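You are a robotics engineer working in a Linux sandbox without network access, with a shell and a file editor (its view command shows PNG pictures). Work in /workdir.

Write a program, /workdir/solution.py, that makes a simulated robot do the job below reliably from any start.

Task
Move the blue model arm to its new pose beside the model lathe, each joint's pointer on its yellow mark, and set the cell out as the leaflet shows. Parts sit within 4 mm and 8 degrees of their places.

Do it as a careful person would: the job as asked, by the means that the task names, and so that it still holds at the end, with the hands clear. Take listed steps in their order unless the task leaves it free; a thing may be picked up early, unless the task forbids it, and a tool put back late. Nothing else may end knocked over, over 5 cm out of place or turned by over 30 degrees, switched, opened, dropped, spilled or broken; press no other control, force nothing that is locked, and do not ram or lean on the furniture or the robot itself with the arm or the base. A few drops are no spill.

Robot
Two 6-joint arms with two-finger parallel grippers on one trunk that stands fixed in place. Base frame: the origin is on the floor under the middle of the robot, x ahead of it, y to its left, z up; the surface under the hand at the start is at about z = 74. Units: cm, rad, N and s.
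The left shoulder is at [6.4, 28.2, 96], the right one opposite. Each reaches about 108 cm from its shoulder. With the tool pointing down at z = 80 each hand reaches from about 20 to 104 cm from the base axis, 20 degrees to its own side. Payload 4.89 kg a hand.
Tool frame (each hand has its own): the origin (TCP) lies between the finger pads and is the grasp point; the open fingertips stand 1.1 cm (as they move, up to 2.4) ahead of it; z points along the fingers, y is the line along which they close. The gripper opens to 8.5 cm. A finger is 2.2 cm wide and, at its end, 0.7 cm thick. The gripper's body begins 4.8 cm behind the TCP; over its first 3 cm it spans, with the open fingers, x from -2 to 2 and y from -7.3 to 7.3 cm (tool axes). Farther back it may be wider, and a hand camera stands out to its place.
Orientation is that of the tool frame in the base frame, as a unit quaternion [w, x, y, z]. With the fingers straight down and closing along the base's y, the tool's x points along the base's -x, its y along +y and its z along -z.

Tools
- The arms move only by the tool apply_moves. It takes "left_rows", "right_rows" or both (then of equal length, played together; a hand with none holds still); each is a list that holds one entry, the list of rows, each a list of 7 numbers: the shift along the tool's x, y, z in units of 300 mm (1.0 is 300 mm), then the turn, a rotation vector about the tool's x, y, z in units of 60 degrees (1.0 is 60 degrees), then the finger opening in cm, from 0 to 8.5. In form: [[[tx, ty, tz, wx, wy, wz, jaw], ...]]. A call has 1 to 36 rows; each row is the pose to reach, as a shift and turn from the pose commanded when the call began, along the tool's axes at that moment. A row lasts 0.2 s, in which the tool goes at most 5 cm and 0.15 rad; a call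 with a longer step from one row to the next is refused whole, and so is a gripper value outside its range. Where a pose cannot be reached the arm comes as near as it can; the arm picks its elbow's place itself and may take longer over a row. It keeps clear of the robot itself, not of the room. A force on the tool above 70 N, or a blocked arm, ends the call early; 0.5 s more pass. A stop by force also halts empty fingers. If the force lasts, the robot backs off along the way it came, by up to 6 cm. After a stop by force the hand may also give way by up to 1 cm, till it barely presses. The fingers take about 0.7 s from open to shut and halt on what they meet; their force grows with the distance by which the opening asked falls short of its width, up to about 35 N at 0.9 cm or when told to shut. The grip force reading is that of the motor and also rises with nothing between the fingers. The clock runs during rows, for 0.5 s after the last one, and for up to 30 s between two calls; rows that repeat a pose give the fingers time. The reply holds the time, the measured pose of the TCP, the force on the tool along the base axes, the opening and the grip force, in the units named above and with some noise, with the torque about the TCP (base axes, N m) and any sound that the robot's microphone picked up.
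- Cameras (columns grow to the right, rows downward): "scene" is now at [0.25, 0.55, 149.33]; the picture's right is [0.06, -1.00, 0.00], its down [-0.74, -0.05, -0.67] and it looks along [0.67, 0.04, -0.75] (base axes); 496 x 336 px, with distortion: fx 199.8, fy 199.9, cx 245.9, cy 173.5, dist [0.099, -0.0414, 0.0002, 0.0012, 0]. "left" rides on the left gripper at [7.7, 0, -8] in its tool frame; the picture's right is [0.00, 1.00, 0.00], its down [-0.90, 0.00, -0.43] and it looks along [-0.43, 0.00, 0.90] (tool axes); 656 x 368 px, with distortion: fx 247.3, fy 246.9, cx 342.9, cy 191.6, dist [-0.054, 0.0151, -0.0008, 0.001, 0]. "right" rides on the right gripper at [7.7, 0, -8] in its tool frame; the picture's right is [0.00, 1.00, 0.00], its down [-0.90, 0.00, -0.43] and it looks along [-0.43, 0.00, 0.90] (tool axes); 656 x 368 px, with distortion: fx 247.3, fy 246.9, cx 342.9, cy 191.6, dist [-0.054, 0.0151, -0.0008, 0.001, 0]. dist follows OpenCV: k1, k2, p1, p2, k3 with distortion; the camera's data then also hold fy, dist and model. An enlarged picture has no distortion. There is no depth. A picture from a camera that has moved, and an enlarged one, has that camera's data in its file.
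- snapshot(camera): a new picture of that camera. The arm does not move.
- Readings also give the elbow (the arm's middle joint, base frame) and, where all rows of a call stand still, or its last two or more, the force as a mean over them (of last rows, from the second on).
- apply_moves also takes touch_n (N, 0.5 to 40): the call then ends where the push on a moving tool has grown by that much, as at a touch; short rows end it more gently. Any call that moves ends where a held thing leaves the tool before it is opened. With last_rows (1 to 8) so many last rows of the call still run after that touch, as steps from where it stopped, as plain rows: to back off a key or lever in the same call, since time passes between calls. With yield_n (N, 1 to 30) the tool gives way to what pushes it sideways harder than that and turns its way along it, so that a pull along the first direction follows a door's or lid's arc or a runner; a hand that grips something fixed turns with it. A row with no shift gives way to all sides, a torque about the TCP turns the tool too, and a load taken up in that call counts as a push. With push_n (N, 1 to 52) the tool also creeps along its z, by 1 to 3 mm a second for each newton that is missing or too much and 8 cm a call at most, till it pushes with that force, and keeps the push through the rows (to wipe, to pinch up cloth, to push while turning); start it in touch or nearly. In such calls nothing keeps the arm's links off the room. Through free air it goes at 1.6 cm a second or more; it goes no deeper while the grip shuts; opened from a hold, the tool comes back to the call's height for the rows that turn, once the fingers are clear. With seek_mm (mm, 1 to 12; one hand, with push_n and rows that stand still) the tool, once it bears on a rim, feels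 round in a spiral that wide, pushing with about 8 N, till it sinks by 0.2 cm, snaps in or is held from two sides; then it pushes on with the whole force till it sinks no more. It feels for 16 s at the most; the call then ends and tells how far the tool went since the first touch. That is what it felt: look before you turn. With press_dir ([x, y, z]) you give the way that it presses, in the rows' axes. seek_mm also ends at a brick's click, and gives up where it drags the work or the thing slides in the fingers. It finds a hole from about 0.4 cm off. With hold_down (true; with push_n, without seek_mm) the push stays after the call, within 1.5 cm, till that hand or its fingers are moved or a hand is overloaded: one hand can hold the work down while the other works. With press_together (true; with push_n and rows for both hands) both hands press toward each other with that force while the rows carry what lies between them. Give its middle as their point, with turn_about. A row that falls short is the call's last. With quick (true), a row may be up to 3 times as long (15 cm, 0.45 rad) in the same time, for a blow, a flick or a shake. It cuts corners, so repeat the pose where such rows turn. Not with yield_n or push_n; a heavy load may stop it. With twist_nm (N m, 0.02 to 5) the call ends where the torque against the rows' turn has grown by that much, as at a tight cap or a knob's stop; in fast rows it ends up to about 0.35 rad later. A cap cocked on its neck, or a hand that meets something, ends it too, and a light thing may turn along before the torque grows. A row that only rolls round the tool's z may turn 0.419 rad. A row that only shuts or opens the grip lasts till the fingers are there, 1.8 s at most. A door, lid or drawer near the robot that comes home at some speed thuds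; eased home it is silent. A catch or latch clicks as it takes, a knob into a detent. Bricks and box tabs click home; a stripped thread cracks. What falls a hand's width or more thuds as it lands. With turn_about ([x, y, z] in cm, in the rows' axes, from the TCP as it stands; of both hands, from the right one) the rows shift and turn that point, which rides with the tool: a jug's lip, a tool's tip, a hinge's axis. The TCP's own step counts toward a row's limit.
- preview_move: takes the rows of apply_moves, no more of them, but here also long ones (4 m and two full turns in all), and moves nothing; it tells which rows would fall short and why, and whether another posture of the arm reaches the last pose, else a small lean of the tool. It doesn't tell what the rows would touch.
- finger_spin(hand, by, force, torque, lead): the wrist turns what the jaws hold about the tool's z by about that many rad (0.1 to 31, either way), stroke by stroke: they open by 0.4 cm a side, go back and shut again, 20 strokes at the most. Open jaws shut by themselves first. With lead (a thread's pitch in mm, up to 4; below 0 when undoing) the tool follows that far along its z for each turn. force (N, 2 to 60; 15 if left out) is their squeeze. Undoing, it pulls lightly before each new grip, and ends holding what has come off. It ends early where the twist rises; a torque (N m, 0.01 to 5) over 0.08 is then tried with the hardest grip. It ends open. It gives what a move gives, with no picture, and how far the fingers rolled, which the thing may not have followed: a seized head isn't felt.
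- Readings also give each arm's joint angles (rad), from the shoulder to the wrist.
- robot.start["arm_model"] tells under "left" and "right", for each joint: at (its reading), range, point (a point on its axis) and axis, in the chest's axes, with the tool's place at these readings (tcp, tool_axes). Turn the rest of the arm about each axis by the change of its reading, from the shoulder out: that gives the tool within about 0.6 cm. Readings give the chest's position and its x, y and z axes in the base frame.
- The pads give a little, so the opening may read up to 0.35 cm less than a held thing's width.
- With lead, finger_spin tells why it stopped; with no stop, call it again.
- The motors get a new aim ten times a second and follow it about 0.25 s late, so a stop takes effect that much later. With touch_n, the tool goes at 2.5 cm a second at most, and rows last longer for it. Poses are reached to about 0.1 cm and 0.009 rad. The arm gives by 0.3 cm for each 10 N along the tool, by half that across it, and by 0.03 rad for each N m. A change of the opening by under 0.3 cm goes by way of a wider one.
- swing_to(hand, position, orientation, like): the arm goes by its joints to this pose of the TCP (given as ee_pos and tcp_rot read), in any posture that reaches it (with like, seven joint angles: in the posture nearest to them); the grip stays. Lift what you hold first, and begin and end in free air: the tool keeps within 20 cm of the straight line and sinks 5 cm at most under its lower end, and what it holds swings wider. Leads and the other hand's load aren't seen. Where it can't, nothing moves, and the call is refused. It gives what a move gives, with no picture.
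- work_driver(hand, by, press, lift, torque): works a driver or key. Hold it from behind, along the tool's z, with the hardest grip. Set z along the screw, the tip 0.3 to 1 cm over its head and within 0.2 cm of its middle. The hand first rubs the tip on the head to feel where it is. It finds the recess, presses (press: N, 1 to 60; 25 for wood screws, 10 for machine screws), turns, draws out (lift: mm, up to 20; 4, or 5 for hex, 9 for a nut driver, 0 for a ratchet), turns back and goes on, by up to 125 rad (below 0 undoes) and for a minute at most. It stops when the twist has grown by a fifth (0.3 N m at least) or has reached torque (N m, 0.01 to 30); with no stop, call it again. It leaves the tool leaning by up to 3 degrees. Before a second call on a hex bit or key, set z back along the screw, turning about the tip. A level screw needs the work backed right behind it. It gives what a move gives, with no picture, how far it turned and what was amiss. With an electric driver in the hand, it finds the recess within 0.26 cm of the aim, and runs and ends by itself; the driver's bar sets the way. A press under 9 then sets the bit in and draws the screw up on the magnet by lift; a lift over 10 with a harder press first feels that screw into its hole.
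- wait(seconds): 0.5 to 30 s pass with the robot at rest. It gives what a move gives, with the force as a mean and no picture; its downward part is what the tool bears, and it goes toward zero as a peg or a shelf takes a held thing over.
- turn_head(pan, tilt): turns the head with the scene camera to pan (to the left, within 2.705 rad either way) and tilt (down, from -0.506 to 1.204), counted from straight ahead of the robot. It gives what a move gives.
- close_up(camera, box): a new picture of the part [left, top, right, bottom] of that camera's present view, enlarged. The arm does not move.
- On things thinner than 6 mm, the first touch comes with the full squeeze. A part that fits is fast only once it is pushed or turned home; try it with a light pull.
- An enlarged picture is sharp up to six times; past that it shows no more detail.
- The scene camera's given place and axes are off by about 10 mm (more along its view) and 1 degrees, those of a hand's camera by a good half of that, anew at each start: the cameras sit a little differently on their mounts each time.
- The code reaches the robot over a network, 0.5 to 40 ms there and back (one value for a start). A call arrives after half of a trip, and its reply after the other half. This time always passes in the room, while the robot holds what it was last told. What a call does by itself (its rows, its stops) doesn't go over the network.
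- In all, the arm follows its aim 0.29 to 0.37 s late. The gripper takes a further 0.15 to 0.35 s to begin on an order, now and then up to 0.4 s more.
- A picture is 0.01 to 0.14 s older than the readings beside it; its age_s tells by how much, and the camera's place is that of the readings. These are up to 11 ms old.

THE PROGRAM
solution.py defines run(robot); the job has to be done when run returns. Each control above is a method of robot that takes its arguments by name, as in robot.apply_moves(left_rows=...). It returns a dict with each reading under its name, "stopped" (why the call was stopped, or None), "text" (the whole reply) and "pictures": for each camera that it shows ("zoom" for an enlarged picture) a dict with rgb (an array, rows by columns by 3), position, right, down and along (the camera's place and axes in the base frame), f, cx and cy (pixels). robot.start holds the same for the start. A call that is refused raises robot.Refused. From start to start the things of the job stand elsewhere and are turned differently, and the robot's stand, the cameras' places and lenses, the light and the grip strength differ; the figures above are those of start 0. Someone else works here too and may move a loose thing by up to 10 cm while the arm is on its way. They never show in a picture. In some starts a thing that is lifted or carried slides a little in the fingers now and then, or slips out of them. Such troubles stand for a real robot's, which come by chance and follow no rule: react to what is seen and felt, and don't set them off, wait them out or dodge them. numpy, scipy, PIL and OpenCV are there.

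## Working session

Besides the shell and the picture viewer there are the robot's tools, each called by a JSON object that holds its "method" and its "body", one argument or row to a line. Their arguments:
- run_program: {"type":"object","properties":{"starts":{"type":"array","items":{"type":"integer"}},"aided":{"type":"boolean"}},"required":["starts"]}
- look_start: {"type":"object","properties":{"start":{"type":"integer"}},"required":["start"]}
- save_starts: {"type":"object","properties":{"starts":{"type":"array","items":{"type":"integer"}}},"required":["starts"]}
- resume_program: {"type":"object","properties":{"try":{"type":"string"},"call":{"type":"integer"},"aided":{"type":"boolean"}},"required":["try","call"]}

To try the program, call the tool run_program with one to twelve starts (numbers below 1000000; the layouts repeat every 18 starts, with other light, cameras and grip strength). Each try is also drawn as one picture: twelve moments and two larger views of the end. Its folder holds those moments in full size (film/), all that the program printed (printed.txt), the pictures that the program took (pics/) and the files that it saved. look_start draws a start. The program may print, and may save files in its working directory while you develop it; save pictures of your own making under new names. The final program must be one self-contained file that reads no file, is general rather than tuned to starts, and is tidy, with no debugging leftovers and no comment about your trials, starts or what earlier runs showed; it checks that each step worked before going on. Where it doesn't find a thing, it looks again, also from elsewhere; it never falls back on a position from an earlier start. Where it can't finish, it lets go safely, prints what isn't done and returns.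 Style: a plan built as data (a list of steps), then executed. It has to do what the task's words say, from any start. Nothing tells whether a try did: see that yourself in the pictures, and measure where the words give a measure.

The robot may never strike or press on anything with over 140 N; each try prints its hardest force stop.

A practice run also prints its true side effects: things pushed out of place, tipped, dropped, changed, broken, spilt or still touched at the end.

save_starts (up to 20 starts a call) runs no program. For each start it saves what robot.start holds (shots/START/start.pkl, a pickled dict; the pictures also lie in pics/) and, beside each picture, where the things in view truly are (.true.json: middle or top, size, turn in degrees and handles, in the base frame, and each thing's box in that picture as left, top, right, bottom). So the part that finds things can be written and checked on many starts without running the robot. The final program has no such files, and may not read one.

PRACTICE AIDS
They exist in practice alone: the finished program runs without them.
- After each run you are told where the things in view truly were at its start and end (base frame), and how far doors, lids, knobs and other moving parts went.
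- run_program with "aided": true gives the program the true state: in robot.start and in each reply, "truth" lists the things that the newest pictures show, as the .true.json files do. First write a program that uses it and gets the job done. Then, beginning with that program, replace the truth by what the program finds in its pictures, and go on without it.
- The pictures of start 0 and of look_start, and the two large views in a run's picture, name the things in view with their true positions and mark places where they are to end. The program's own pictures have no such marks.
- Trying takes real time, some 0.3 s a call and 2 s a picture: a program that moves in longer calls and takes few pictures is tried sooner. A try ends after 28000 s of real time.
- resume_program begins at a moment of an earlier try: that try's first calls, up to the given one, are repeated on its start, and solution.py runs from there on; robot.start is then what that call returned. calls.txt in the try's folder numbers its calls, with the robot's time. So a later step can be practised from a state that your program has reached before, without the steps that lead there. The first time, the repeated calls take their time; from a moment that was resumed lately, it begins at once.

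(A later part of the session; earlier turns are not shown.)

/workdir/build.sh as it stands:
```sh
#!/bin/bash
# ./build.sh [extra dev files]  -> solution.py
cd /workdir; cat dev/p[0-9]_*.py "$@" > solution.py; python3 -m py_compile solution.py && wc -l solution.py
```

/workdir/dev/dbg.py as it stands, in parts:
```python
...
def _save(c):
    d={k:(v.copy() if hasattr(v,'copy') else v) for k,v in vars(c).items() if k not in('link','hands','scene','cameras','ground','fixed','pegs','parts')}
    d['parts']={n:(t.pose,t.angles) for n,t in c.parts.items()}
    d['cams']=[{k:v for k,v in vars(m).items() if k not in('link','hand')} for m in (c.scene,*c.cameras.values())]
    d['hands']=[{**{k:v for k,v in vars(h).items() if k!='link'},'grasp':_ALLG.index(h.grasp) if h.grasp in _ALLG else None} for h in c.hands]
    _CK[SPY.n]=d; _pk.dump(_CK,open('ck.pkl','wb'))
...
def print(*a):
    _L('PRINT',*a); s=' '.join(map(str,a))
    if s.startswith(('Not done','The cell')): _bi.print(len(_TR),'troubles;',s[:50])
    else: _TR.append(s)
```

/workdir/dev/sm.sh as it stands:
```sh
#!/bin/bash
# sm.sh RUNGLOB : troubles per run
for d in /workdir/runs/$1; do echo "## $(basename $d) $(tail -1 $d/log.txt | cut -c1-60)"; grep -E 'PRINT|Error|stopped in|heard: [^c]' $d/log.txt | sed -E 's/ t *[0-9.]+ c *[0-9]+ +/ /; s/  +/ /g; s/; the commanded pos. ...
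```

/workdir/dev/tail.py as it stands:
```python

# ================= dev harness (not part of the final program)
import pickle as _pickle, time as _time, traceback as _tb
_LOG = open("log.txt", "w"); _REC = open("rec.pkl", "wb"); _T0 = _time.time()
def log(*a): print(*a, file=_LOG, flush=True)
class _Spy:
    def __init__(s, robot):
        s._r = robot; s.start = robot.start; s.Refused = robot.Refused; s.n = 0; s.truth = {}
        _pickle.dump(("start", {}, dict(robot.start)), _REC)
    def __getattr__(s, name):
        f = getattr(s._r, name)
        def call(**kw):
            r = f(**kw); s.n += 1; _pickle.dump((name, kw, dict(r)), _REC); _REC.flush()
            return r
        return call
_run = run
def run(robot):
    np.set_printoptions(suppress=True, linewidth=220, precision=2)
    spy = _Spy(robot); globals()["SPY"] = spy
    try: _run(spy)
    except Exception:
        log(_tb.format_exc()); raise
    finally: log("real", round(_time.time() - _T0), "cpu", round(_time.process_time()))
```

{"method": "run_program", "body": {
  "starts": [0,1,2,3,4,5],
  "aided": true
}}

```text
start 0: the program crashed; ended at 0 s after 0 calls; force stops 0; side effects: none; picture: runs/017_start0/film.png
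truly, at the start (base frame, cm): model plinth middle [51.5, -25.1, 75.6], turned 116.0 degrees; model station middle [55.7, -38.9, 77.9], turned -74.0 degrees; model drilling machine middle [65.9, -25.5, 82.2], turned 112.0 degrees; model magazine middle [81.8, 33.2, 77.5], turned 146.0 degrees; model fence middle [59.6, 35.9, 79.0], turned -88.0 degrees; model fence middle [66.1, 45.2, 79.0], turned -111.0 degrees; blue model arm middle [58.7, 17.3, 76.3], turned -83.0 degrees; model forearm middle [58.6, 18.5, 87.9], turned to 60.0 degrees (shut -75.0, open 60.0); model upper arm middle [58.3, 20.6, 86.9], turned to -30.0 degrees (shut -60.0, open 75.0); model wrist middle [59.3, 12.8, 84.0], turned to 15.0 degrees (shut -90.0, open 90.0); model turret middle [58.7, 17.3, 80.3], turned to 0.0 degrees (shut -165.0, open 165.0)
truly, at the end (base frame, cm): model plinth middle [51.5, -25.1, 75.6], turned 116.0 degrees; model station middle [55.7, -38.9, 77.9], turned -74.0 degrees; model drilling machine middle [65.9, -25.5, 82.2], turned 112.0 degrees; model magazine middle [81.8, 33.2, 77.5], turned 146.0 degrees; model fence middle [59.6, 35.9, 79.0], turned -88.0 degrees; model fence middle [66.1, 45.2, 79.0], turned -111.0 degrees; blue model arm middle [58.7, 17.3, 76.3], turned -83.0 degrees; model forearm middle [58.6, 18.5, 87.9], turned to 60.0 degrees (shut -75.0, open 60.0); model upper arm middle [58.3, 20.6, 86.9], turned to -30.0 degrees (shut -60.0, open 75.0); model wrist middle [59.3, 12.8, 84.0], turned to 15.0 degrees (shut -90.0, open 90.0); model turret middle [58.7, 17.3, 80.3], turned to 0.0 degrees (shut -165.0, open 165.0)
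truly, parts that move: model forearm turns from -75 (shut) to 60 (open) degrees: 60 at the start, 60 to 60 on the way, 60 at the end; model upper arm turns from -60 (shut) to 75 (open) degrees: -30 at the start, -30 to -30 on the way, -30 at the end; model wrist turns from -90 (shut) to 90 (open) degrees: 15 at the start, 15 to 15 on the way, 15 at the end; model turret turns from -165 (shut) to 165 (open) degrees: 0 at the start, 0 to 0 on the way, 0 at the end
Traceback (most recent call last):
  File "solution.py", line 1937, in run
    try: _run(spy)
         ~~~~^^^^^
  File "solution.py", line 1910, in run
    try: _run0(robot)
         ~~~~~^^^^^^^
  File "solution.py", line 1809, in run
    if not attempt(cell, step.aim, step.act):
           ~~~~~~~^^^^^^^^^^^^^^^^^^^^^^^^^^
  File "solution.py", line 1792, in attempt
    act(cell)
    ~~~^^^^^^
  File "solution.py", line 1906, in _act
    _L('=== STEP',s.aim); f(c)
    ~~^^^^^^^^^^^^^^^^^^
  File "solution.py", line 1822, in _L
    def _L(*a): log(f"{SPY.n:4d} t{_CELL[0].link.readings.get('clock',0):6.1f} c{_tm.process_time():5.0f} "+'  '*_DEPTH[0],*a)
                ~~~^^^^^^^^^^^^^^^^^^^^^^^^^^^^^^^^^^^^^^^^^^^^^^^^^^^^^^^^^^^^^^^^^^^^^^^^^^^^^^^^^^^^^^^^^^^^^^^^^^^^^^^^^^^
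  File "solution.py", line 1922, in log
    def log(*a): print(*a, file=_LOG, flush=True)
                 ~~~~~^^^^^^^^^^^^^^^^^^^^^^^^^^^
TypeError: print() got an unexpected keyword argument 'file'

During handling of the above exception, another exception occurred:

Traceback (most recent call last):
  File "solution.py", line 1939, in run
    log(_tb.format_exc()); raise
    ~~~^^^^^^^^^^^^^^^^^^
  File "solution.py", line 1922, in log
    def log(*a): print(*a, file=_LOG, flush=True)
                 ~~~~~^^^^^^^^^^^^^^^^^^^^^^^^^^^
TypeError: print() got an unexpected keyword argument 'file'

During handling of the above exception, another exception occurred:

Traceback (most recent call last):
  File "solution.py", line 1940, in run
    finally: log("real", round(_time.time() - _T0), "cpu", round(_time.process_time()))
             ~~~^^^^^^^^^^^^^^^^^^^^^^^^^^^^^^^^^^^^^^^^^^^^^^^^^^^^^^^^^^^^^^^^^^^^^^^
  File "solution.py", line 1922, in log
    def log(*a): print(*a, file=_LOG, flush=True)
                 ~~~~~^^^^^^^^^^^^^^^^^^^^^^^^^^^
TypeError: print() got an unexpected keyword argument 'file'

start 1: the program crashed; ended at 0 s after 0 calls; force stops 0; side effects: none; picture: runs/017_start1/film.png
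truly, at the start (base frame, cm): model plinth middle [70.6, -31.9, 75.6], turned 64.0 degrees; model station middle [65.9, -41.1, 77.9], turned 14.0 degrees; model drilling machine middle [76.9, -43.0, 82.2], turned 65.0 degrees; model magazine middle [52.0, 26.7, 77.5], turned -142.0 degrees; model fence middle [75.0, 24.8, 79.0], turned -119.0 degrees; model fence middle [62.8, 28.9, 79.0], turned -117.0 degrees; blue model arm middle [58.5, 6.0, 76.3], turned -49.0 degrees; model forearm middle [57.7, 6.9, 87.9], turned to 60.0 degrees (shut -75.0, open 60.0); model upper arm middle [56.3, 8.5, 86.9], turned to -30.0 degrees (shut -60.0, open 75.0); model wrist middle [61.5, 2.6, 84.0], turned to 15.0 degrees (shut -90.0, open 90.0); model turret middle [58.5, 6.0, 80.3], turned to 0.0 degrees (shut -165.0, open 165.0)
truly, at the end (base frame, cm): model plinth middle [70.6, -31.9, 75.6], turned 64.0 degrees; model station middle [65.9, -41.1, 77.9], turned 14.0 degrees; model drilling machine middle [76.9, -43.0, 82.2], turned 65.0 degrees; model magazine middle [52.0, 26.7, 77.5], turned -142.0 degrees; model fence middle [75.0, 24.8, 79.0], turned -119.0 degrees; model fence middle [62.8, 28.9, 79.0], turned -117.0 degrees; blue model arm middle [58.5, 6.0, 76.3], turned -49.0 degrees; model forearm middle [57.7, 6.9, 87.9], turned to 60.0 degrees (shut -75.0, open 60.0); model upper arm middle [56.3, 8.5, 86.9], turned to -30.0 degrees (shut -60.0, open 75.0); model wrist middle [61.5, 2.6, 84.0], turned to 15.0 degrees (shut -90.0, open 90.0); model turret middle [58.5, 6.0, 80.3], turned to 0.0 degrees (shut -165.0, open 165.0)
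truly, parts that move: model forearm turns from -75 (shut) to 60 (open) degrees: 60 at the start, 60 to 60 on the way, 60 at the end; model upper arm turns from -60 (shut) to 75 (open) degrees: -30 at the start, -30 to -30 on the way, -30 at the end; model wrist turns from -90 (shut) to 90 (open) degrees: 15 at the start, 15 to 15 on the way, 15 at the end; model turret turns from -165 (shut) to 165 (open) degrees: 0 at the start, 0 to 0 on the way, 0 at the end
Traceback (most recent call last):
  File "solution.py", line 1937, in run
    try: _run(spy)
         ~~~~^^^^^
  File "solution.py", line 1910, in run
    try: _run0(robot)
         ~~~~~^^^^^^^
  File "solution.py", line 1809, in run
    if not attempt(cell, step.aim, step.act):
           ~~~~~~~^^^^^^^^^^^^^^^^^^^^^^^^^^
  File "solution.py", line 1792, in attempt
    act(cell)
    ~~~^^^^^^
  File "solution.py", line 1906, in _act
    _L('=== STEP',s.aim); f(c)
    ~~^^^^^^^^^^^^^^^^^^
  File "solution.py", line 1822, in _L
    def _L(*a): log(f"{SPY.n:4d} t{_CELL[0].link.readings.get('clock',0):6.1f} c{_tm.process_time():5.0f} "+'  '*_DEPTH[0],*a)
                ~~~^^^^^^^^^^^^^^^^^^^^^^^^^^^^^^^^^^^^^^^^^^^^^^^^^^^^^^^^^^^^^^^^^^^^^^^^^^^^^^^^^^^^^^^^^^^^^^^^^^^^^^^^^^^
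  File "solution.py", line 1922, in log
    def log(*a): print(*a, file=_LOG, flush=True)
                 ~~~~~^^^^^^^^^^^^^^^^^^^^^^^^^^^
TypeError: print() got an unexpected keyword argument 'file'

During handling of the above exception, another exception occurred:

Traceback (most recent call last):
  File "solution.py", line 1939, in run
    log(_tb.format_exc()); raise
    ~~~^^^^^^^^^^^^^^^^^^
  File "solution.py", line 1922, in log
    def log(*a): print(*a, file=_LOG, flush=True)
                 ~~~~~^^^^^^^^^^^^^^^^^^^^^^^^^^^
TypeError: print() got an unexpected keyword argument 'file'

During handling of the above exception, another exception occurred:

Traceback (most recent call last):
  File "solution.py", line 1940, in run
    finally: log("real", round(_time.time() - _T0), "cpu", round(_time.process_time()))
             ~~~^^^^^^^^^^^^^^^^^^^^^^^^^^^^^^^^^^^^^^^^^^^^^^^^^^^^^^^^^^^^^^^^^^^^^^^
  File "solution.py", line 1922, in log
    def log(*a): print(*a, file=_LOG, flush=True)
                 ~~~~~^^^^^^^^^^^^^^^^^^^^^^^^^^^
TypeError: print() got an unexpected keyword argument 'file'

start 2: the program crashed; ended at 0 s after 0 calls; force stops 0; side effects: none; picture: runs/017_start2/film.png
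truly, at the start (base frame, cm): model plinth middle [73.5, -37.5, 75.6], turned 132.0 degrees; model station middle [61.2, -47.4, 77.9], turned 22.0 degrees; model drilling machine middle [89.0, -46.3, 82.2], turned 41.0 degrees; model magazine middle [90.1, 21.2, 77.5], turned -66.0 degrees; model fence middle [80.7, 17.5, 79.0], turned -109.0 degrees; model fence middle [70.4, 30.9, 79.0], turned -106.0 degrees; blue model arm middle [71.0, -5.8, 76.3], turned 117.0 degrees; model wrist middle [68.9, -1.7, 84.0], turned to 15.0 degrees (shut -90.0, open 90.0); model forearm middle [71.5, -6.8, 87.9], turned to 60.0 degrees (shut -75.0, open 60.0); model upper arm middle [72.5, -8.7, 86.9], turned to -30.0 degrees (shut -60.0, open 75.0); model turret middle [71.0, -5.8, 80.3], turned to 0.0 degrees (shut -165.0, open 165.0)
truly, at the end (base frame, cm): model plinth middle [73.5, -37.5, 75.6], turned 132.0 degrees; model station middle [61.2, -47.4, 77.9], turned 22.0 degrees; model drilling machine middle [89.0, -46.3, 82.2], turned 41.0 degrees; model magazine middle [90.1, 21.2, 77.5], turned -66.0 degrees; model fence middle [80.7, 17.5, 79.0], turned -109.0 degrees; model fence middle [70.4, 30.9, 79.0], turned -106.0 degrees; blue model arm middle [71.0, -5.8, 76.3], turned 117.0 degrees; model wrist middle [68.9, -1.7, 84.0], turned to 15.0 degrees (shut -90.0, open 90.0); model forearm middle [71.5, -6.8, 87.9], turned to 60.0 degrees (shut -75.0, open 60.0); model upper arm middle [72.5, -8.7, 86.9], turned to -30.0 degrees (shut -60.0, open 75.0); model turret middle [71.0, -5.8, 80.3], turned to 0.0 degrees (shut -165.0, open 165.0)
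truly, parts that move: model wrist turns from -90 (shut) to 90 (open) degrees: 15 at the start, 15 to 15 on the way, 15 at the end; model forearm turns from -75 (shut) to 60 (open) degrees: 60 at the start, 60 to 60 on the way, 60 at the end; model upper arm turns from -60 (shut) to 75 (open) degrees: -30 at the start, -30 to -30 on the way, -30 at the end; model turret turns from -165 (shut) to 165 (open) degrees: 0 at the start, 0 to 0 on the way, 0 at the end
Traceback (most recent call last):
  File "solution.py", line 1937, in run
    try: _run(spy)
         ~~~~^^^^^
  File "solution.py", line 1910, in run
    try: _run0(robot)
         ~~~~~^^^^^^^
  File "solution.py", line 1809, in run
    if not attempt(cell, step.aim, step.act):
           ~~~~~~~^^^^^^^^^^^^^^^^^^^^^^^^^^
  File "solution.py", line 1792, in attempt
    act(cell)
    ~~~^^^^^^
  File "solution.py", line 1906, in _act
    _L('=== STEP',s.aim); f(c)
    ~~^^^^^^^^^^^^^^^^^^
  File "solution.py", line 1822, in _L
    def _L(*a): log(f"{SPY.n:4d} t{_CELL[0].link.readings.get('clock',0):6.1f} c{_tm.process_time():5.0f} "+'  '*_DEPTH[0],*a)
                ~~~^^^^^^^^^^^^^^^^^^^^^^^^^^^^^^^^^^^^^^^^^^^^^^^^^^^^^^^^^^^^^^^^^^^^^^^^^^^^^^^^^^^^^^^^^^^^^^^^^^^^^^^^^^^
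  File "solution.py", line 1922, in log
    def log(*a): print(*a, file=_LOG, flush=True)
                 ~~~~~^^^^^^^^^^^^^^^^^^^^^^^^^^^
TypeError: print() got an unexpected keyword argument 'file'

During handling of the above exception, another exception occurred:

Traceback (most recent call last):
  File "solution.py", line 1939, in run
    log(_tb.format_exc()); raise
    ~~~^^^^^^^^^^^^^^^^^^
  File "solution.py", line 1922, in log
    def log(*a): print(*a, file=_LOG, flush=True)
                 ~~~~~^^^^^^^^^^^^^^^^^^^^^^^^^^^
TypeError: print() got an unexpected keyword argument 'file'

During handling of the above exception, another exception occurred:

Traceback (most recent call last):
  File "solution.py", line 1940, in run
    finally: log("real", round(_time.time() - _T0), "cpu", round(_time.process_time()))
             ~~~^^^^^^^^^^^^^^^^^^^^^^^^^^^^^^^^^^^^^^^^^^^^^^^^^^^^^^^^^^^^^^^^^^^^^^^
  File "solution.py", line 1922, in log
    def log(*a): print(*a, file=_LOG, flush=True)
                 ~~~~~^^^^^^^^^^^^^^^^^^^^^^^^^^^
TypeError: print() got an unexpected keyword argument 'file'

start 3: the program crashed; ended at 0 s after 0 calls; force stops 0; side effects: none; picture: runs/017_start3/film.png
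truly, at the start (base frame, cm): model plinth middle [56.3, -18.6, 75.6], turned -24.0 degrees; model station middle [62.0, -29.7, 77.9], turned -102.0 degrees; model drilling machine middle [73.0, -24.3, 82.2], turned 16.0 degrees; model magazine middle [50.9, 44.2, 77.5], turned 36.0 degrees; model fence middle [55.4, 37.4, 79.0], turned -95.0 degrees; model fence middle [73.4, 48.6, 79.0], turned -58.0 degrees; blue model arm middle [78.1, 37.7, 75.1], turned -146.0 degrees; model wrist middle [74.5, 35.2, 82.9], turned to 15.3 degrees (shut -90.0, open 90.0); model forearm middle [79.3, 38.4, 86.7], turned to 60.0 degrees (shut -75.0, open 60.0); model upper arm middle [81.0, 39.6, 85.6], turned to -32.0 degrees (shut -60.0, open 75.0); model turret middle [78.1, 37.7, 79.1], turned to -0.0 degrees (shut -165.0, open 165.0)
truly, at the end (base frame, cm): model plinth middle [56.3, -18.6, 75.6], turned -24.0 degrees; model station middle [62.0, -29.7, 77.9], turned -102.0 degrees; model drilling machine middle [73.0, -24.3, 82.2], turned 16.0 degrees; model magazine middle [50.9, 44.2, 77.5], turned 36.0 degrees; model fence middle [55.4, 37.4, 79.0], turned -95.0 degrees; model fence middle [73.4, 48.6, 79.0], turned -58.0 degrees; blue model arm middle [78.1, 37.7, 75.1], turned -146.0 degrees; model wrist middle [74.5, 35.2, 82.9], turned to 15.3 degrees (shut -90.0, open 90.0); model forearm middle [79.3, 38.4, 86.7], turned to 60.0 degrees (shut -75.0, open 60.0); model upper arm middle [81.0, 39.6, 85.6], turned to -32.0 degrees (shut -60.0, open 75.0); model turret middle [78.1, 37.7, 79.1], turned to -0.0 degrees (shut -165.0, open 165.0)
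truly, parts that move: model wrist turns from -90 (shut) to 90 (open) degrees: 15.3 at the start, 15.3 to 15.3 on the way, 15.3 at the end; model forearm turns from -75 (shut) to 60 (open) degrees: 60 at the start, 60 to 60 on the way, 60 at the end; model upper arm turns from -60 (shut) to 75 (open) degrees: -32 at the start, -32 to -32 on the way, -32 at the end; model turret turns from -165 (shut) to 165 (open) degrees: -0 at the start, -0 to -0 on the way, -0 at the end
Traceback (most recent call last):
  File "solution.py", line 1937, in run
    try: _run(spy)
         ~~~~^^^^^
  File "solution.py", line 1910, in run
    try: _run0(robot)
         ~~~~~^^^^^^^
  File "solution.py", line 1809, in run
    if not attempt(cell, step.aim, step.act):
           ~~~~~~~^^^^^^^^^^^^^^^^^^^^^^^^^^
  File "solution.py", line 1792, in attempt
    act(cell)
    ~~~^^^^^^
  File "solution.py", line 1906, in _act
    _L('=== STEP',s.aim); f(c)
    ~~^^^^^^^^^^^^^^^^^^
  File "solution.py", line 1822, in _L
    def _L(*a): log(f"{SPY.n:4d} t{_CELL[0].link.readings.get('clock',0):6.1f} c{_tm.process_time():5.0f} "+'  '*_DEPTH[0],*a)
                ~~~^^^^^^^^^^^^^^^^^^^^^^^^^^^^^^^^^^^^^^^^^^^^^^^^^^^^^^^^^^^^^^^^^^^^^^^^^^^^^^^^^^^^^^^^^^^^^^^^^^^^^^^^^^^
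  File "solution.py", line 1922, in log
    def log(*a): print(*a, file=_LOG, flush=True)
                 ~~~~~^^^^^^^^^^^^^^^^^^^^^^^^^^^
TypeError: print() got an unexpected keyword argument 'file'

During handling of the above exception, another exception occurred:

Traceback (most recent call last):
  File "solution.py", line 1939, in run
    log(_tb.format_exc()); raise
    ~~~^^^^^^^^^^^^^^^^^^
  File "solution.py", line 1922, in log
    def log(*a): print(*a, file=_LOG, flush=True)
                 ~~~~~^^^^^^^^^^^^^^^^^^^^^^^^^^^
TypeError: print() got an unexpected keyword argument 'file'

During handling of the above exception, another exception occurred:

Traceback (most recent call last):
  File "solution.py", line 1940, in run
    finally: log("real", round(_time.time() - _T0), "cpu", round(_time.process_time()))
             ~~~^^^^^^^^^^^^^^^^^^^^^^^^^^^^^^^^^^^^^^^^^^^^^^^^^^^^^^^^^^^^^^^^^^^^^^^
  File "solution.py", line 1922, in log
    def log(*a): print(*a, file=_LOG, flush=True)
                 ~~~~~^^^^^^^^^^^^^^^^^^^^^^^^^^^
TypeError: print() got an unexpected keyword argument 'file'

start 4: the program crashed; ended at 0 s after 0 calls; force stops 0; side effects: none; picture: runs/017_start4/film.png
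truly, at the start (base frame, cm): model plinth middle [53.0, -28.0, 75.6], turned 136.0 degrees; model station middle [50.2, -40.7, 77.9], turned -1.0 degrees; model drilling machine middle [73.7, -33.0, 82.2], turned -156.0 degrees; model magazine middle [56.5, 41.6, 77.5], turned -6.0 degrees; model fence middle [76.2, 28.9, 79.0], turned -103.0 degrees; model fence middle [57.6, 29.3, 79.0], turned -96.0 degrees; blue model arm middle [55.8, 9.5, 76.3], turned 157.0 degrees; model forearm middle [56.9, 9.1, 87.9], turned to 60.0 degrees (shut -75.0, open 60.0); model upper arm middle [58.9, 8.2, 86.9], turned to -30.0 degrees (shut -60.0, open 75.0); model wrist middle [51.6, 11.3, 84.0], turned to 15.0 degrees (shut -90.0, open 90.0); model turret middle [55.8, 9.5, 80.3], turned to 0.0 degrees (shut -165.0, open 165.0)
truly, at the end (base frame, cm): model plinth middle [53.0, -28.0, 75.6], turned 136.0 degrees; model station middle [50.2, -40.7, 77.9], turned -1.0 degrees; model drilling machine middle [73.7, -33.0, 82.2], turned -156.0 degrees; model magazine middle [56.5, 41.6, 77.5], turned -6.0 degrees; model fence middle [76.2, 28.9, 79.0], turned -103.0 degrees; model fence middle [57.6, 29.3, 79.0], turned -96.0 degrees; blue model arm middle [55.8, 9.5, 76.3], turned 157.0 degrees; model forearm middle [56.9, 9.1, 87.9], turned to 60.0 degrees (shut -75.0, open 60.0); model upper arm middle [58.9, 8.2, 86.9], turned to -30.0 degrees (shut -60.0, open 75.0); model wrist middle [51.6, 11.3, 84.0], turned to 15.0 degrees (shut -90.0, open 90.0); model turret middle [55.8, 9.5, 80.3], turned to 0.0 degrees (shut -165.0, open 165.0)
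truly, parts that move: model forearm turns from -75 (shut) to 60 (open) degrees: 60 at the start, 60 to 60 on the way, 60 at the end; model upper arm turns from -60 (shut) to 75 (open) degrees: -30 at the start, -30 to -30 on the way, -30 at the end; model wrist turns from -90 (shut) to 90 (open) degrees: 15 at the start, 15 to 15 on the way, 15 at the end; model turret turns from -165 (shut) to 165 (open) degrees: 0 at the start, 0 to 0 on the way, 0 at the end
Traceback (most recent call last):
  File "solution.py", line 1937, in run
    try: _run(spy)
         ~~~~^^^^^
  File "solution.py", line 1910, in run
    try: _run0(robot)
         ~~~~~^^^^^^^
  File "solution.py", line 1809, in run
    if not attempt(cell, step.aim, step.act):
           ~~~~~~~^^^^^^^^^^^^^^^^^^^^^^^^^^
  File "solution.py", line 1792, in attempt
    act(cell)
    ~~~^^^^^^
  File "solution.py", line 1906, in _act
    _L('=== STEP',s.aim); f(c)
    ~~^^^^^^^^^^^^^^^^^^
  File "solution.py", line 1822, in _L
    def _L(*a): log(f"{SPY.n:4d} t{_CELL[0].link.readings.get('clock',0):6.1f} c{_tm.process_time():5.0f} "+'  '*_DEPTH[0],*a)
                ~~~^^^^^^^^^^^^^^^^^^^^^^^^^^^^^^^^^^^^^^^^^^^^^^^^^^^^^^^^^^^^^^^^^^^^^^^^^^^^^^^^^^^^^^^^^^^^^^^^^^^^^^^^^^^
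  File "solution.py", line 1922, in log
    def log(*a): print(*a, file=_LOG, flush=True)
                 ~~~~~^^^^^^^^^^^^^^^^^^^^^^^^^^^
TypeError: print() got an unexpected keyword argument 'file'

During handling of the above exception, another exception occurred:

Traceback (most recent call last):
  File "solution.py", line 1939, in run
    log(_tb.format_exc()); raise
    ~~~^^^^^^^^^^^^^^^^^^
  File "solution.py", line 1922, in log
    def log(*a): print(*a, file=_LOG, flush=True)
                 ~~~~~^^^^^^^^^^^^^^^^^^^^^^^^^^^
TypeError: print() got an unexpected keyword argument 'file'

During handling of the above exception, another exception occurred:

Traceback (most recent call last):
  File "solution.py", line 1940, in run
    finally: log("real", round(_time.time() - _T0), "cpu", round(_time.process_time()))
             ~~~^^^^^^^^^^^^^^^^^^^^^^^^^^^^^^^^^^^^^^^^^^^^^^^^^^^^^^^^^^^^^^^^^^^^^^^
  File "solution.py", line 1922, in log
    def log(*a): print(*a, file=_LOG, flush=True)
                 ~~~~~^^^^^^^^^^^^^^^^^^^^^^^^^^^
TypeError: print() got an unexpected keyword argument 'file'

start 5: the program crashed; ended at 0 s after 0 calls; force stops 0; side effects: none; picture: runs/017_start5/film.png
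truly, at the start (base frame, cm): model plinth middle [67.7, -41.0, 75.6], turned -41.0 degrees; model station middle [79.1, -53.3, 77.9], turned 4.0 degrees; model drilling machine middle [80.4, -42.6, 82.2], turned 25.0 degrees; model magazine middle [66.6, 23.5, 77.5], turned 168.0 degrees; model fence middle [80.0, 19.5, 79.0], turned -87.0 degrees; model fence middle [83.1, 26.5, 79.0], turned -78.0 degrees; blue model arm middle [74.4, 5.4, 76.3], turned 52.0 degrees; model forearm middle [73.7, 4.5, 87.9], turned to 60.0 degrees (shut -75.0, open 60.0); model upper arm middle [72.4, 2.8, 86.9], turned to -30.0 degrees (shut -60.0, open 75.0); model wrist middle [77.2, 9.0, 84.0], turned to 15.0 degrees (shut -90.0, open 90.0); model turret middle [74.4, 5.4, 80.3], turned to 0.0 degrees (shut -165.0, open 165.0)
truly, at the end (base frame, cm): model plinth middle [67.7, -41.0, 75.6], turned -41.0 degrees; model station middle [79.1, -53.3, 77.9], turned 4.0 degrees; model drilling machine middle [80.4, -42.6, 82.2], turned 25.0 degrees; model magazine middle [66.6, 23.5, 77.5], turned 168.0 degrees; model fence middle [80.0, 19.5, 79.0], turned -87.0 degrees; model fence middle [83.1, 26.5, 79.0], turned -78.0 degrees; blue model arm middle [74.4, 5.4, 76.3], turned 52.0 degrees; model forearm middle [73.7, 4.5, 87.9], turned to 60.0 degrees (shut -75.0, open 60.0); model upper arm middle [72.4, 2.8, 86.9], turned to -30.0 degrees (shut -60.0, open 75.0); model wrist middle [77.2, 9.0, 84.0], turned to 15.0 degrees (shut -90.0, open 90.0); model turret middle [74.4, 5.4, 80.3], turned to 0.0 degrees (shut -165.0, open 165.0)
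truly, parts that move: model forearm turns from -75 (shut) to 60 (open) degrees: 60 at the start, 60 to 60 on the way, 60 at the end; model upper arm turns from -60 (shut) to 75 (open) degrees: -30 at the start, -30 to -30 on the way, -30 at the end; model wrist turns from -90 (shut) to 90 (open) degrees: 15 at the start, 15 to 15 on the way, 15 at the end; model turret turns from -165 (shut) to 165 (open) degrees: 0 at the start, 0 to 0 on the way, 0 at the end
Traceback (most recent call last):
  File "solution.py", line 1937, in run
    try: _run(spy)
         ~~~~^^^^^
  File "solution.py", line 1910, in run
    try: _run0(robot)
         ~~~~~^^^^^^^
  File "solution.py", line 1809, in run
    if not attempt(cell, step.aim, step.act):
           ~~~~~~~^^^^^^^^^^^^^^^^^^^^^^^^^^
  File "solution.py", line 1792, in attempt
    act(cell)
    ~~~^^^^^^
  File "solution.py", line 1906, in _act
    _L('=== STEP',s.aim); f(c)
    ~~^^^^^^^^^^^^^^^^^^
  File "solution.py", line 1822, in _L
    def _L(*a): log(f"{SPY.n:4d} t{_CELL[0].link.readings.get('clock',0):6.1f} c{_tm.process_time():5.0f} "+'  '*_DEPTH[0],*a)
                ~~~^^^^^^^^^^^^^^^^^^^^^^^^^^^^^^^^^^^^^^^^^^^^^^^^^^^^^^^^^^^^^^^^^^^^^^^^^^^^^^^^^^^^^^^^^^^^^^^^^^^^^^^^^^^
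  File "solution.py", line 1922, in log
    def log(*a): print(*a, file=_LOG, flush=True)
                 ~~~~~^^^^^^^^^^^^^^^^^^^^^^^^^^^
TypeError: print() got an unexpected keyword argument 'file'

During handling of the above exception, another exception occurred:

Traceback (most recent call last):
  File "solution.py", line 1939, in run
    log(_tb.format_exc()); raise
    ~~~^^^^^^^^^^^^^^^^^^
  File "solution.py", line 1922, in log
    def log(*a): print(*a, file=_LOG, flush=True)
                 ~~~~~^^^^^^^^^^^^^^^^^^^^^^^^^^^
TypeError: print() got an unexpected keyword argument 'file'

During handling of the above exception, another exception occurred:

Traceback (most recent call last):
  File "solution.py", line 1940, in run
    finally: log("real", round(_time.time() - _T0), "cpu", round(_time.process_time()))
             ~~~^^^^^^^^^^^^^^^^^^^^^^^^^^^^^^^^^^^^^^^^^^^^^^^^^^^^^^^^^^^^^^^^^^^^^^^
  File "solution.py", line 1922, in log
    def log(*a): print(*a, file=_LOG, flush=True)
                 ~~~~~^^^^^^^^^^^^^^^^^^^^^^^^^^^
TypeError: print() got an unexpected keyword argument 'file'
```

```bash
cd /workdir; python3 - <<'EOF'
s=open('dev/tail.py').read()
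s=s.replace("def log(*a): print(*a, file=_LOG, flush=True)","def log(*a): _LOG.write(' '.join(map(str, a)) + '\\n'); _LOG.flush()")
s=s.replace("log(_tb.format_exc()); raise","log(_tb.format_exc()); __import__('sys').stdout.write('EXCEPTION ' + _tb.format_exc().splitlines()[-1][:100] + '\\n')")
open('dev/tail.py','w').write(s)
EOF
./build.sh dev/dbg.py dev/tail.py; rm -rf runs/017_*
cat > dev/smoke.py <<'EOF'
# replay an old record through solution.py for a crash check
import sys,pickle,runpy,os
os.makedirs('/tmp/smoke',exist_ok=True); os.chdir('/tmp/smoke')
f=open(f'/workdir/runs/{sys.argv[1]}/rec.pkl','rb'); N=int(sys.argv[2])
class Done(BaseException): pass
class R:
    Refused=RuntimeError; start=pickle.load(f)[2]; n=0
    def __getattr__(s,name):
        def call(**k):
            R.n+=1
            if R.n>N: raise Done
            while True:
                n,kk,r=pickle.load(f)
                if n==name: return r
        return call
try: runpy.run_path('/workdir/solution.py')['run'](R())
except Done: print('ok')
EOF
python3 dev/smoke.py 016_start2 6 2>&1 | tail -5; ls runs | tail -8
```

```text
1940 solution.py
ok
014_start0
014_start1
015_start0
015_start1
016_start0
016_start2
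016_start3
016_start4
```

{"method": "run_program", "body": {
  "starts": [0,2,3,5],
  "aided": true
}}

```text
start 0: the program ran to its end; ended at 182 s after 72 calls; force stops 0; side effects: none; picture: runs/018_start0/film.png
truly, at the start (base frame, cm): model plinth middle [51.5, -25.1, 75.6], turned 116.0 degrees; model station middle [55.7, -38.9, 77.9], turned -74.0 degrees; model drilling machine middle [65.9, -25.5, 82.2], turned 112.0 degrees; model magazine middle [81.8, 33.2, 77.5], turned 146.0 degrees; model fence middle [59.6, 35.9, 79.0], turned -88.0 degrees; model fence middle [66.1, 45.2, 79.0], turned -111.0 degrees; blue model arm middle [58.7, 17.3, 76.3], turned -83.0 degrees; model forearm middle [58.6, 18.5, 87.9], turned to 60.0 degrees (shut -75.0, open 60.0); model upper arm middle [58.3, 20.6, 86.9], turned to -30.0 degrees (shut -60.0, open 75.0); model wrist middle [59.3, 12.8, 84.0], turned to 15.0 degrees (shut -90.0, open 90.0); model turret middle [58.7, 17.3, 80.3], turned to 0.0 degrees (shut -165.0, open 165.0)
truly, at the end (base frame, cm): model plinth middle [55.5, -2.5, 76.8], turned -90.0 degrees; model station middle [55.7, -38.9, 77.9], turned -74.0 degrees; model drilling machine middle [65.9, -25.5, 82.2], turned 112.0 degrees; model magazine middle [81.8, 33.2, 77.5], turned 146.0 degrees; model fence middle [59.6, 35.9, 79.0], turned -88.0 degrees; model fence middle [66.1, 45.2, 79.0], turned -111.0 degrees; blue model arm middle [58.7, 17.3, 76.3], turned -83.0 degrees; model wrist middle [59.3, 12.8, 84.0], turned to 15.0 degrees (shut -90.0, open 90.0); model forearm middle [58.6, 18.5, 87.9], turned to 60.0 degrees (shut -75.0, open 60.0); model turret middle [58.7, 17.3, 80.3], turned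 to 0.0 degrees (shut -165.0, open 165.0); model upper arm middle [58.3, 20.6, 86.9], turned to -30.0 degrees (shut -60.0, open 75.0); model leaflet middle [95.9, 5.0, 98.3], turned -90.0 degrees
truly, parts that move: model forearm turns from -75 (shut) to 60 (open) degrees: 60 at the start, 60 to 60 on the way, 60 at the end; model upper arm turns from -60 (shut) to 75 (open) degrees: -30 at the start, -30 to -30 on the way, -30 at the end; model wrist turns from -90 (shut) to 90 (open) degrees: 15 at the start, 15 to 15 on the way, 15 at the end; model turret turns from -165 (shut) to 165 (open) degrees: 0 at the start, 0 to 0 on the way, 0 at the end
EXCEPTION _pickle.PicklingError: Can't pickle <class '<run_path>.Hand'>: import of module '<run_path>' failed

start 2: the program ran to its end; ended at 171 s after 70 calls; force stops 0; side effects: none; picture: runs/018_start2/film.png
truly, at the start (base frame, cm): model plinth middle [73.5, -37.5, 75.6], turned 132.0 degrees; model station middle [61.2, -47.4, 77.9], turned 22.0 degrees; model drilling machine middle [89.0, -46.3, 82.2], turned 41.0 degrees; model magazine middle [90.1, 21.2, 77.5], turned -66.0 degrees; model fence middle [80.7, 17.5, 79.0], turned -109.0 degrees; model fence middle [70.4, 30.9, 79.0], turned -106.0 degrees; blue model arm middle [71.0, -5.8, 76.3], turned 117.0 degrees; model wrist middle [68.9, -1.7, 84.0], turned to 15.0 degrees (shut -90.0, open 90.0); model forearm middle [71.5, -6.8, 87.9], turned to 60.0 degrees (shut -75.0, open 60.0); model upper arm middle [72.5, -8.7, 86.9], turned to -30.0 degrees (shut -60.0, open 75.0); model turret middle [71.0, -5.8, 80.3], turned to 0.0 degrees (shut -165.0, open 165.0)
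truly, at the end (base frame, cm): model plinth middle [65.5, -17.5, 76.8], turned -90.0 degrees; model station middle [61.2, -47.4, 77.9], turned 22.0 degrees; model drilling machine middle [89.0, -46.3, 82.2], turned 41.0 degrees; model magazine middle [90.1, 21.2, 77.5], turned -66.0 degrees; model fence middle [80.7, 17.5, 79.0], turned -109.0 degrees; model fence middle [70.4, 30.9, 79.0], turned -106.0 degrees; blue model arm middle [71.0, -5.8, 76.3], turned 117.0 degrees; model upper arm middle [72.5, -8.7, 86.9], turned to -30.0 degrees (shut -60.0, open 75.0); model forearm middle [71.5, -6.8, 87.9], turned to 60.0 degrees (shut -75.0, open 60.0); model turret middle [71.0, -5.8, 80.3], turned to 0.0 degrees (shut -165.0, open 165.0); model wrist middle [68.9, -1.7, 84.0], turned to 15.0 degrees (shut -90.0, open 90.0); model leaflet middle [105.9, -10.0, 98.3], turned -90.0 degrees
truly, parts that move: model wrist turns from -90 (shut) to 90 (open) degrees: 15 at the start, 15 to 15 on the way, 15 at the end; model forearm turns from -75 (shut) to 60 (open) degrees: 60 at the start, 60 to 60 on the way, 60 at the end; model upper arm turns from -60 (shut) to 75 (open) degrees: -30 at the start, -30 to -30 on the way, -30 at the end; model turret turns from -165 (shut) to 165 (open) degrees: 0 at the start, 0 to 0 on the way, 0 at the end
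EXCEPTION _pickle.PicklingError: Can't pickle <class '<run_path>.Hand'>: import of module '<run_path>' failed

start 3: the program ran to its end; ended at 169 s after 67 calls; force stops 0; side effects: none; picture: runs/018_start3/film.png
truly, at the start (base frame, cm): model plinth middle [56.3, -18.6, 75.6], turned -24.0 degrees; model station middle [62.0, -29.7, 77.9], turned -102.0 degrees; model drilling machine middle [73.0, -24.3, 82.2], turned 16.0 degrees; model magazine middle [50.9, 44.2, 77.5], turned 36.0 degrees; model fence middle [55.4, 37.4, 79.0], turned -95.0 degrees; model fence middle [73.4, 48.6, 79.0], turned -58.0 degrees; blue model arm middle [78.1, 37.7, 75.1], turned -146.0 degrees; model wrist middle [74.5, 35.2, 82.9], turned to 15.3 degrees (shut -90.0, open 90.0); model forearm middle [79.3, 38.4, 86.7], turned to 60.0 degrees (shut -75.0, open 60.0); model upper arm middle [81.0, 39.6, 85.6], turned to -32.0 degrees (shut -60.0, open 75.0); model turret middle [78.1, 37.7, 79.1], turned to -0.0 degrees (shut -165.0, open 165.0)
truly, at the end (base frame, cm): model plinth middle [55.5, 2.5, 76.8], turned -90.0 degrees; model station middle [62.0, -29.7, 77.9], turned -102.0 degrees; model drilling machine middle [73.0, -24.3, 82.2], turned 16.0 degrees; model magazine middle [50.9, 44.2, 77.5], turned 36.0 degrees; model fence middle [55.4, 37.4, 79.0], turned -95.0 degrees; model fence middle [73.4, 48.6, 79.0], turned -58.0 degrees; blue model arm middle [78.1, 37.7, 75.1], turned -146.0 degrees; model wrist middle [74.5, 35.2, 82.9], turned to 15.3 degrees (shut -90.0, open 90.0); model leaflet middle [95.9, 10.0, 98.3], turned -90.0 degrees
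truly, parts that move: model wrist turns from -90 (shut) to 90 (open) degrees: 15.3 at the start, 15.3 to 15.3 on the way, 15.3 at the end; model forearm turns from -75 (shut) to 60 (open) degrees: 60 at the start, 60 to 60 on the way, 60 at the end; model upper arm turns from -60 (shut) to 75 (open) degrees: -32 at the start, -32 to -32 on the way, -32 at the end; model turret turns from -165 (shut) to 165 (open) degrees: -0 at the start, -0 to -0 on the way, -0 at the end
EXCEPTION _pickle.PicklingError: Can't pickle <class '<run_path>.Hand'>: import of module '<run_path>' failed

start 5: the program ran to its end; ended at 166 s after 68 calls; force stops 0; side effects: none; picture: runs/018_start5/film.png
truly, at the start (base frame, cm): model plinth middle [67.7, -41.0, 75.6], turned -41.0 degrees; model station middle [79.1, -53.3, 77.9], turned 4.0 degrees; model drilling machine middle [80.4, -42.6, 82.2], turned 25.0 degrees; model magazine middle [66.6, 23.5, 77.5], turned 168.0 degrees; model fence middle [80.0, 19.5, 79.0], turned -87.0 degrees; model fence middle [83.1, 26.5, 79.0], turned -78.0 degrees; blue model arm middle [74.4, 5.4, 76.3], turned 52.0 degrees; model forearm middle [73.7, 4.5, 87.9], turned to 60.0 degrees (shut -75.0, open 60.0); model upper arm middle [72.4, 2.8, 86.9], turned to -30.0 degrees (shut -60.0, open 75.0); model wrist middle [77.2, 9.0, 84.0], turned to 15.0 degrees (shut -90.0, open 90.0); model turret middle [74.4, 5.4, 80.3], turned to 0.0 degrees (shut -165.0, open 165.0)
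truly, at the end (base frame, cm): model plinth middle [65.5, -17.5, 76.8], turned -90.0 degrees; model station middle [79.1, -53.3, 77.9], turned 4.0 degrees; model drilling machine middle [80.4, -42.6, 82.2], turned 25.0 degrees; model magazine middle [66.6, 23.5, 77.5], turned 168.0 degrees; model fence middle [80.0, 19.5, 79.0], turned -87.0 degrees; model fence middle [83.1, 26.5, 79.0], turned -78.0 degrees; blue model arm middle [74.4, 5.4, 76.3], turned 52.0 degrees; model upper arm middle [72.4, 2.8, 86.9], turned to -30.0 degrees (shut -60.0, open 75.0); model forearm middle [73.7, 4.5, 87.9], turned to 60.0 degrees (shut -75.0, open 60.0); model turret middle [74.4, 5.4, 80.3], turned to 0.0 degrees (shut -165.0, open 165.0); model wrist middle [77.2, 9.0, 84.0], turned to 15.0 degrees (shut -90.0, open 90.0); model leaflet middle [105.9, -10.0, 98.3], turned -90.0 degrees
truly, parts that move: model forearm turns from -75 (shut) to 60 (open) degrees: 60 at the start, 60 to 60 on the way, 60 at the end; model upper arm turns from -60 (shut) to 75 (open) degrees: -30 at the start, -30 to -30 on the way, -30 at the end; model wrist turns from -90 (shut) to 90 (open) degrees: 15 at the start, 15 to 15 on the way, 15 at the end; model turret turns from -165 (shut) to 165 (open) degrees: 0 at the start, 0 to 0 on the way, 0 at the end
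EXCEPTION _pickle.PicklingError: Can't pickle <class '<run_path>.Hand'>: import of module '<run_path>' failed
```

```bash
cd /workdir; sed -i "s/not in('link','hands','scene','cameras','ground','fixed','pegs','parts')/not in('link','hands','scene','cameras','ground','fixed','pegs','parts','tried','chance')/" dev/dbg.py; ./build.sh dev/dbg.py dev/tail.py; rm -rf runs/018_*
```

```text
1940 solution.py
```

{"method": "run_program", "body": {
  "starts": [0,2,3,5],
  "aided": true
}}

```text
start 0: the simulator could not run this start; take another

start 2: the program ran to its end; ended at 1979 s after 759 calls; force stops 0; side effects: none; picture: runs/019_start2/film.png
truly, at the start (base frame, cm): model plinth middle [73.5, -37.5, 75.6], turned 132.0 degrees; model station middle [61.2, -47.4, 77.9], turned 22.0 degrees; model drilling machine middle [89.0, -46.3, 82.2], turned 41.0 degrees; model magazine middle [90.1, 21.2, 77.5], turned -66.0 degrees; model fence middle [80.7, 17.5, 79.0], turned -109.0 degrees; model fence middle [70.4, 30.9, 79.0], turned -106.0 degrees; blue model arm middle [71.0, -5.8, 76.3], turned 117.0 degrees; model wrist middle [68.9, -1.7, 84.0], turned to 15.0 degrees (shut -90.0, open 90.0); model forearm middle [71.5, -6.8, 87.9], turned to 60.0 degrees (shut -75.0, open 60.0); model upper arm middle [72.5, -8.7, 86.9], turned to -30.0 degrees (shut -60.0, open 75.0); model turret middle [71.0, -5.8, 80.3], turned to 0.0 degrees (shut -165.0, open 165.0)
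truly, at the end (base frame, cm): model plinth middle [65.5, -17.5, 76.8], turned -90.0 degrees; model station middle [71.5, -25.0, 79.1], turned -90.0 degrees; model drilling machine middle [86.7, -41.8, 76.7], turned 163.0 degrees; model magazine middle [90.1, 21.2, 77.5], turned -66.0 degrees; model fence middle [80.7, 17.5, 79.0], turned -109.0 degrees; model fence middle [70.4, 30.9, 79.0], turned -106.0 degrees; blue model arm middle [65.5, -17.6, 78.5], turned -90.0 degrees
truly, parts that move: model wrist turns from -90 (shut) to 90 (open) degrees: 15 at the start, -46.7 to 15.1 on the way, -44.8 at the end; model forearm turns from -75 (shut) to 60 (open) degrees: 60 at the start, 15 to 60 on the way, 15.4 at the end; model upper arm turns from -60 (shut) to 75 (open) degrees: -30 at the start, -30.5 to 30.7 on the way, 30.3 at the end; model turret turns from -165 (shut) to 165 (open) degrees: 0 at the start, -0.3 to 134.9 on the way, 134.9 at the end
14 troubles; Not done: find the parts; set the plinth on its pe

start 3: the program ran to its end; ended at 2082 s after 888 calls; force stops 0; side effects: none; picture: runs/019_start3/film.png
truly, at the start (base frame, cm): model plinth middle [56.3, -18.6, 75.6], turned -24.0 degrees; model station middle [62.0, -29.7, 77.9], turned -102.0 degrees; model drilling machine middle [73.0, -24.3, 82.2], turned 16.0 degrees; model magazine middle [50.9, 44.2, 77.5], turned 36.0 degrees; model fence middle [55.4, 37.4, 79.0], turned -95.0 degrees; model fence middle [73.4, 48.6, 79.0], turned -58.0 degrees; blue model arm middle [78.1, 37.7, 75.1], turned -146.0 degrees; model wrist middle [74.5, 35.2, 82.9], turned to 15.3 degrees (shut -90.0, open 90.0); model forearm middle [79.3, 38.4, 86.7],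 turned to 60.0 degrees (shut -75.0, open 60.0); model upper arm middle [81.0, 39.6, 85.6], turned to -32.0 degrees (shut -60.0, open 75.0); model turret middle [78.1, 37.7, 79.1], turned to -0.0 degrees (shut -165.0, open 165.0)
truly, at the end (base frame, cm): model plinth middle [55.5, 2.5, 76.8], turned -90.0 degrees; model station middle [61.5, -5.0, 79.1], turned -90.0 degrees; model drilling machine middle [72.8, -6.5, 83.4], turned -90.0 degrees; model magazine middle [53.5, 12.0, 78.7], turned 90.0 degrees; model fence middle [56.0, -10.5, 80.2], turned -90.0 degrees; model fence middle [56.0, 29.3, 80.2], turned -90.0 degrees; blue model arm middle [55.4, 2.5, 78.5], turned -90.0 degrees
truly, parts that move: model wrist turns from -90 (shut) to 90 (open) degrees: 15.3 at the start, -46.3 to 15.3 on the way, -44.8 at the end; model forearm turns from -75 (shut) to 60 (open) degrees: 60 at the start, 14.3 to 60 on the way, 15.3 at the end; model upper arm turns from -60 (shut) to 75 (open) degrees: -32 at the start, -32 to 30.8 on the way, 30.4 at the end; model turret turns from -165 (shut) to 165 (open) degrees: -0 at the start, -0.3 to 134.9 on the way, 134.9 at the end
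13 troubles; Not done: find the parts; set the plinth on its pe

start 5: the program ran to its end; ended at 1996 s after 833 calls; force stops 0; side effects: none; picture: runs/019_start5/film.png
truly, at the start (base frame, cm): model plinth middle [67.7, -41.0, 75.6], turned -41.0 degrees; model station middle [79.1, -53.3, 77.9], turned 4.0 degrees; model drilling machine middle [80.4, -42.6, 82.2], turned 25.0 degrees; model magazine middle [66.6, 23.5, 77.5], turned 168.0 degrees; model fence middle [80.0, 19.5, 79.0], turned -87.0 degrees; model fence middle [83.1, 26.5, 79.0], turned -78.0 degrees; blue model arm middle [74.4, 5.4, 76.3], turned 52.0 degrees; model forearm middle [73.7, 4.5, 87.9], turned to 60.0 degrees (shut -75.0, open 60.0); model upper arm middle [72.4, 2.8, 86.9], turned to -30.0 degrees (shut -60.0, open 75.0); model wrist middle [77.2, 9.0, 84.0], turned to 15.0 degrees (shut -90.0, open 90.0); model turret middle [74.4, 5.4, 80.3], turned to 0.0 degrees (shut -165.0, open 165.0)
truly, at the end (base frame, cm): model plinth middle [65.5, -17.5, 76.8], turned -90.0 degrees; model station middle [71.5, -25.0, 79.1], turned -90.0 degrees; model drilling machine middle [82.8, -26.5, 83.4], turned -90.0 degrees; model magazine middle [63.5, -8.0, 78.7], turned 90.0 degrees; model fence middle [66.0, -30.5, 80.2], turned -90.0 degrees; model fence middle [66.0, 9.3, 80.2], turned -90.0 degrees; blue model arm middle [65.4, -17.5, 78.5], turned -90.0 degrees
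truly, parts that move: model forearm turns from -75 (shut) to 60 (open) degrees: 60 at the start, 15 to 60 on the way, 15.4 at the end; model upper arm turns from -60 (shut) to 75 (open) degrees: -30 at the start, -30.3 to 30.8 on the way, 30.4 at the end; model wrist turns from -90 (shut) to 90 (open) degrees: 15 at the start, -48.6 to 15.1 on the way, -44.8 at the end; model turret turns from -165 (shut) to 165 (open) degrees: 0 at the start, -0.2 to 135.3 on the way, 135.1 at the end
13 troubles; Not done: find the parts; set the plinth on its pe
```

```bash
cd /workdir; dev/sm.sh '019_*'
```

```text
## 019_start0 real 1562 cpu 177
 40 set the plinth on its pegs: the hand's camera does not show the plinth where it was
 438 look the cell over: a close look does not show the plinth where it should be
 479 find the parts: no picture shows the plinth
 520 set the plinth on its pegs: a close look does not show the plinth where it should be
 560 find the parts: no picture shows the plinth
 600 find the parts: no picture shows the plinth
 641 set the plinth on its pegs: a close look does not show the plinth where it should be
 681 find the parts: no picture shows the plinth
## 019_start2 real 1495 cpu 233
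 62 send right 5 {'push_n': 10, 'seek_mm': 4} False miss [ 0.05 0.27 -0.81] 0.5 F [0.3 0.5 0.2] gap 5.61 row 5 (right hand): it sank and bears again, or is held from two 
 219 set the station on its pegs: the station stands 5.8 cm and 5 degrees from where it was seen
 276 set the drill on its pegs: the drill is no longer in the fingers as it was; they are 6.0 cm apart
 277 send right 10 {'touch_n': 6} False miss [-0.03 -0.04 3.97] 0.2 F [-0.4 0.1 -1.5] gap 6.01 row 3 (right hand): the force on the tool changed by as much as was asked
 319 find the parts: no picture shows the drill
 359 find the parts: no picture shows the drill
 399 find the parts: no picture shows the drill
 439 find the parts: no picture shows the drill
## 019_start3 real 1518 cpu 197
 416 look the cell over: a close look does not show the plinth where it should be
 455 find the parts: no picture shows the plinth
 495 set the plinth on its pegs: a close look does not show the plinth where it should be
 534 find the parts: no picture shows the plinth
 573 find the parts: no picture shows the plinth
 613 set the plinth on its pegs: a close look does not show the plinth where it should be
 652 find the parts: no picture shows the plinth
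 691 find the parts: no picture shows the plinth
## 019_start5 real 1429 cpu 179
 78 set the arm on the plinth: the hand's camera does not show the arm where it was
 101 set the arm on the plinth: the hand's camera does not show the arm where it was
 308 set the magazine on its pegs: the hand's camera does not show the magazine where it was
 469 look the cell over: a close look does not show the plinth where it should be
 510 find the parts: no picture shows the plinth
 551 set the plinth on its pegs: a close look does not show the plinth where it should be
 591 find the parts: no picture shows the plinth
 631 find the parts: no picture shows the plinth
```

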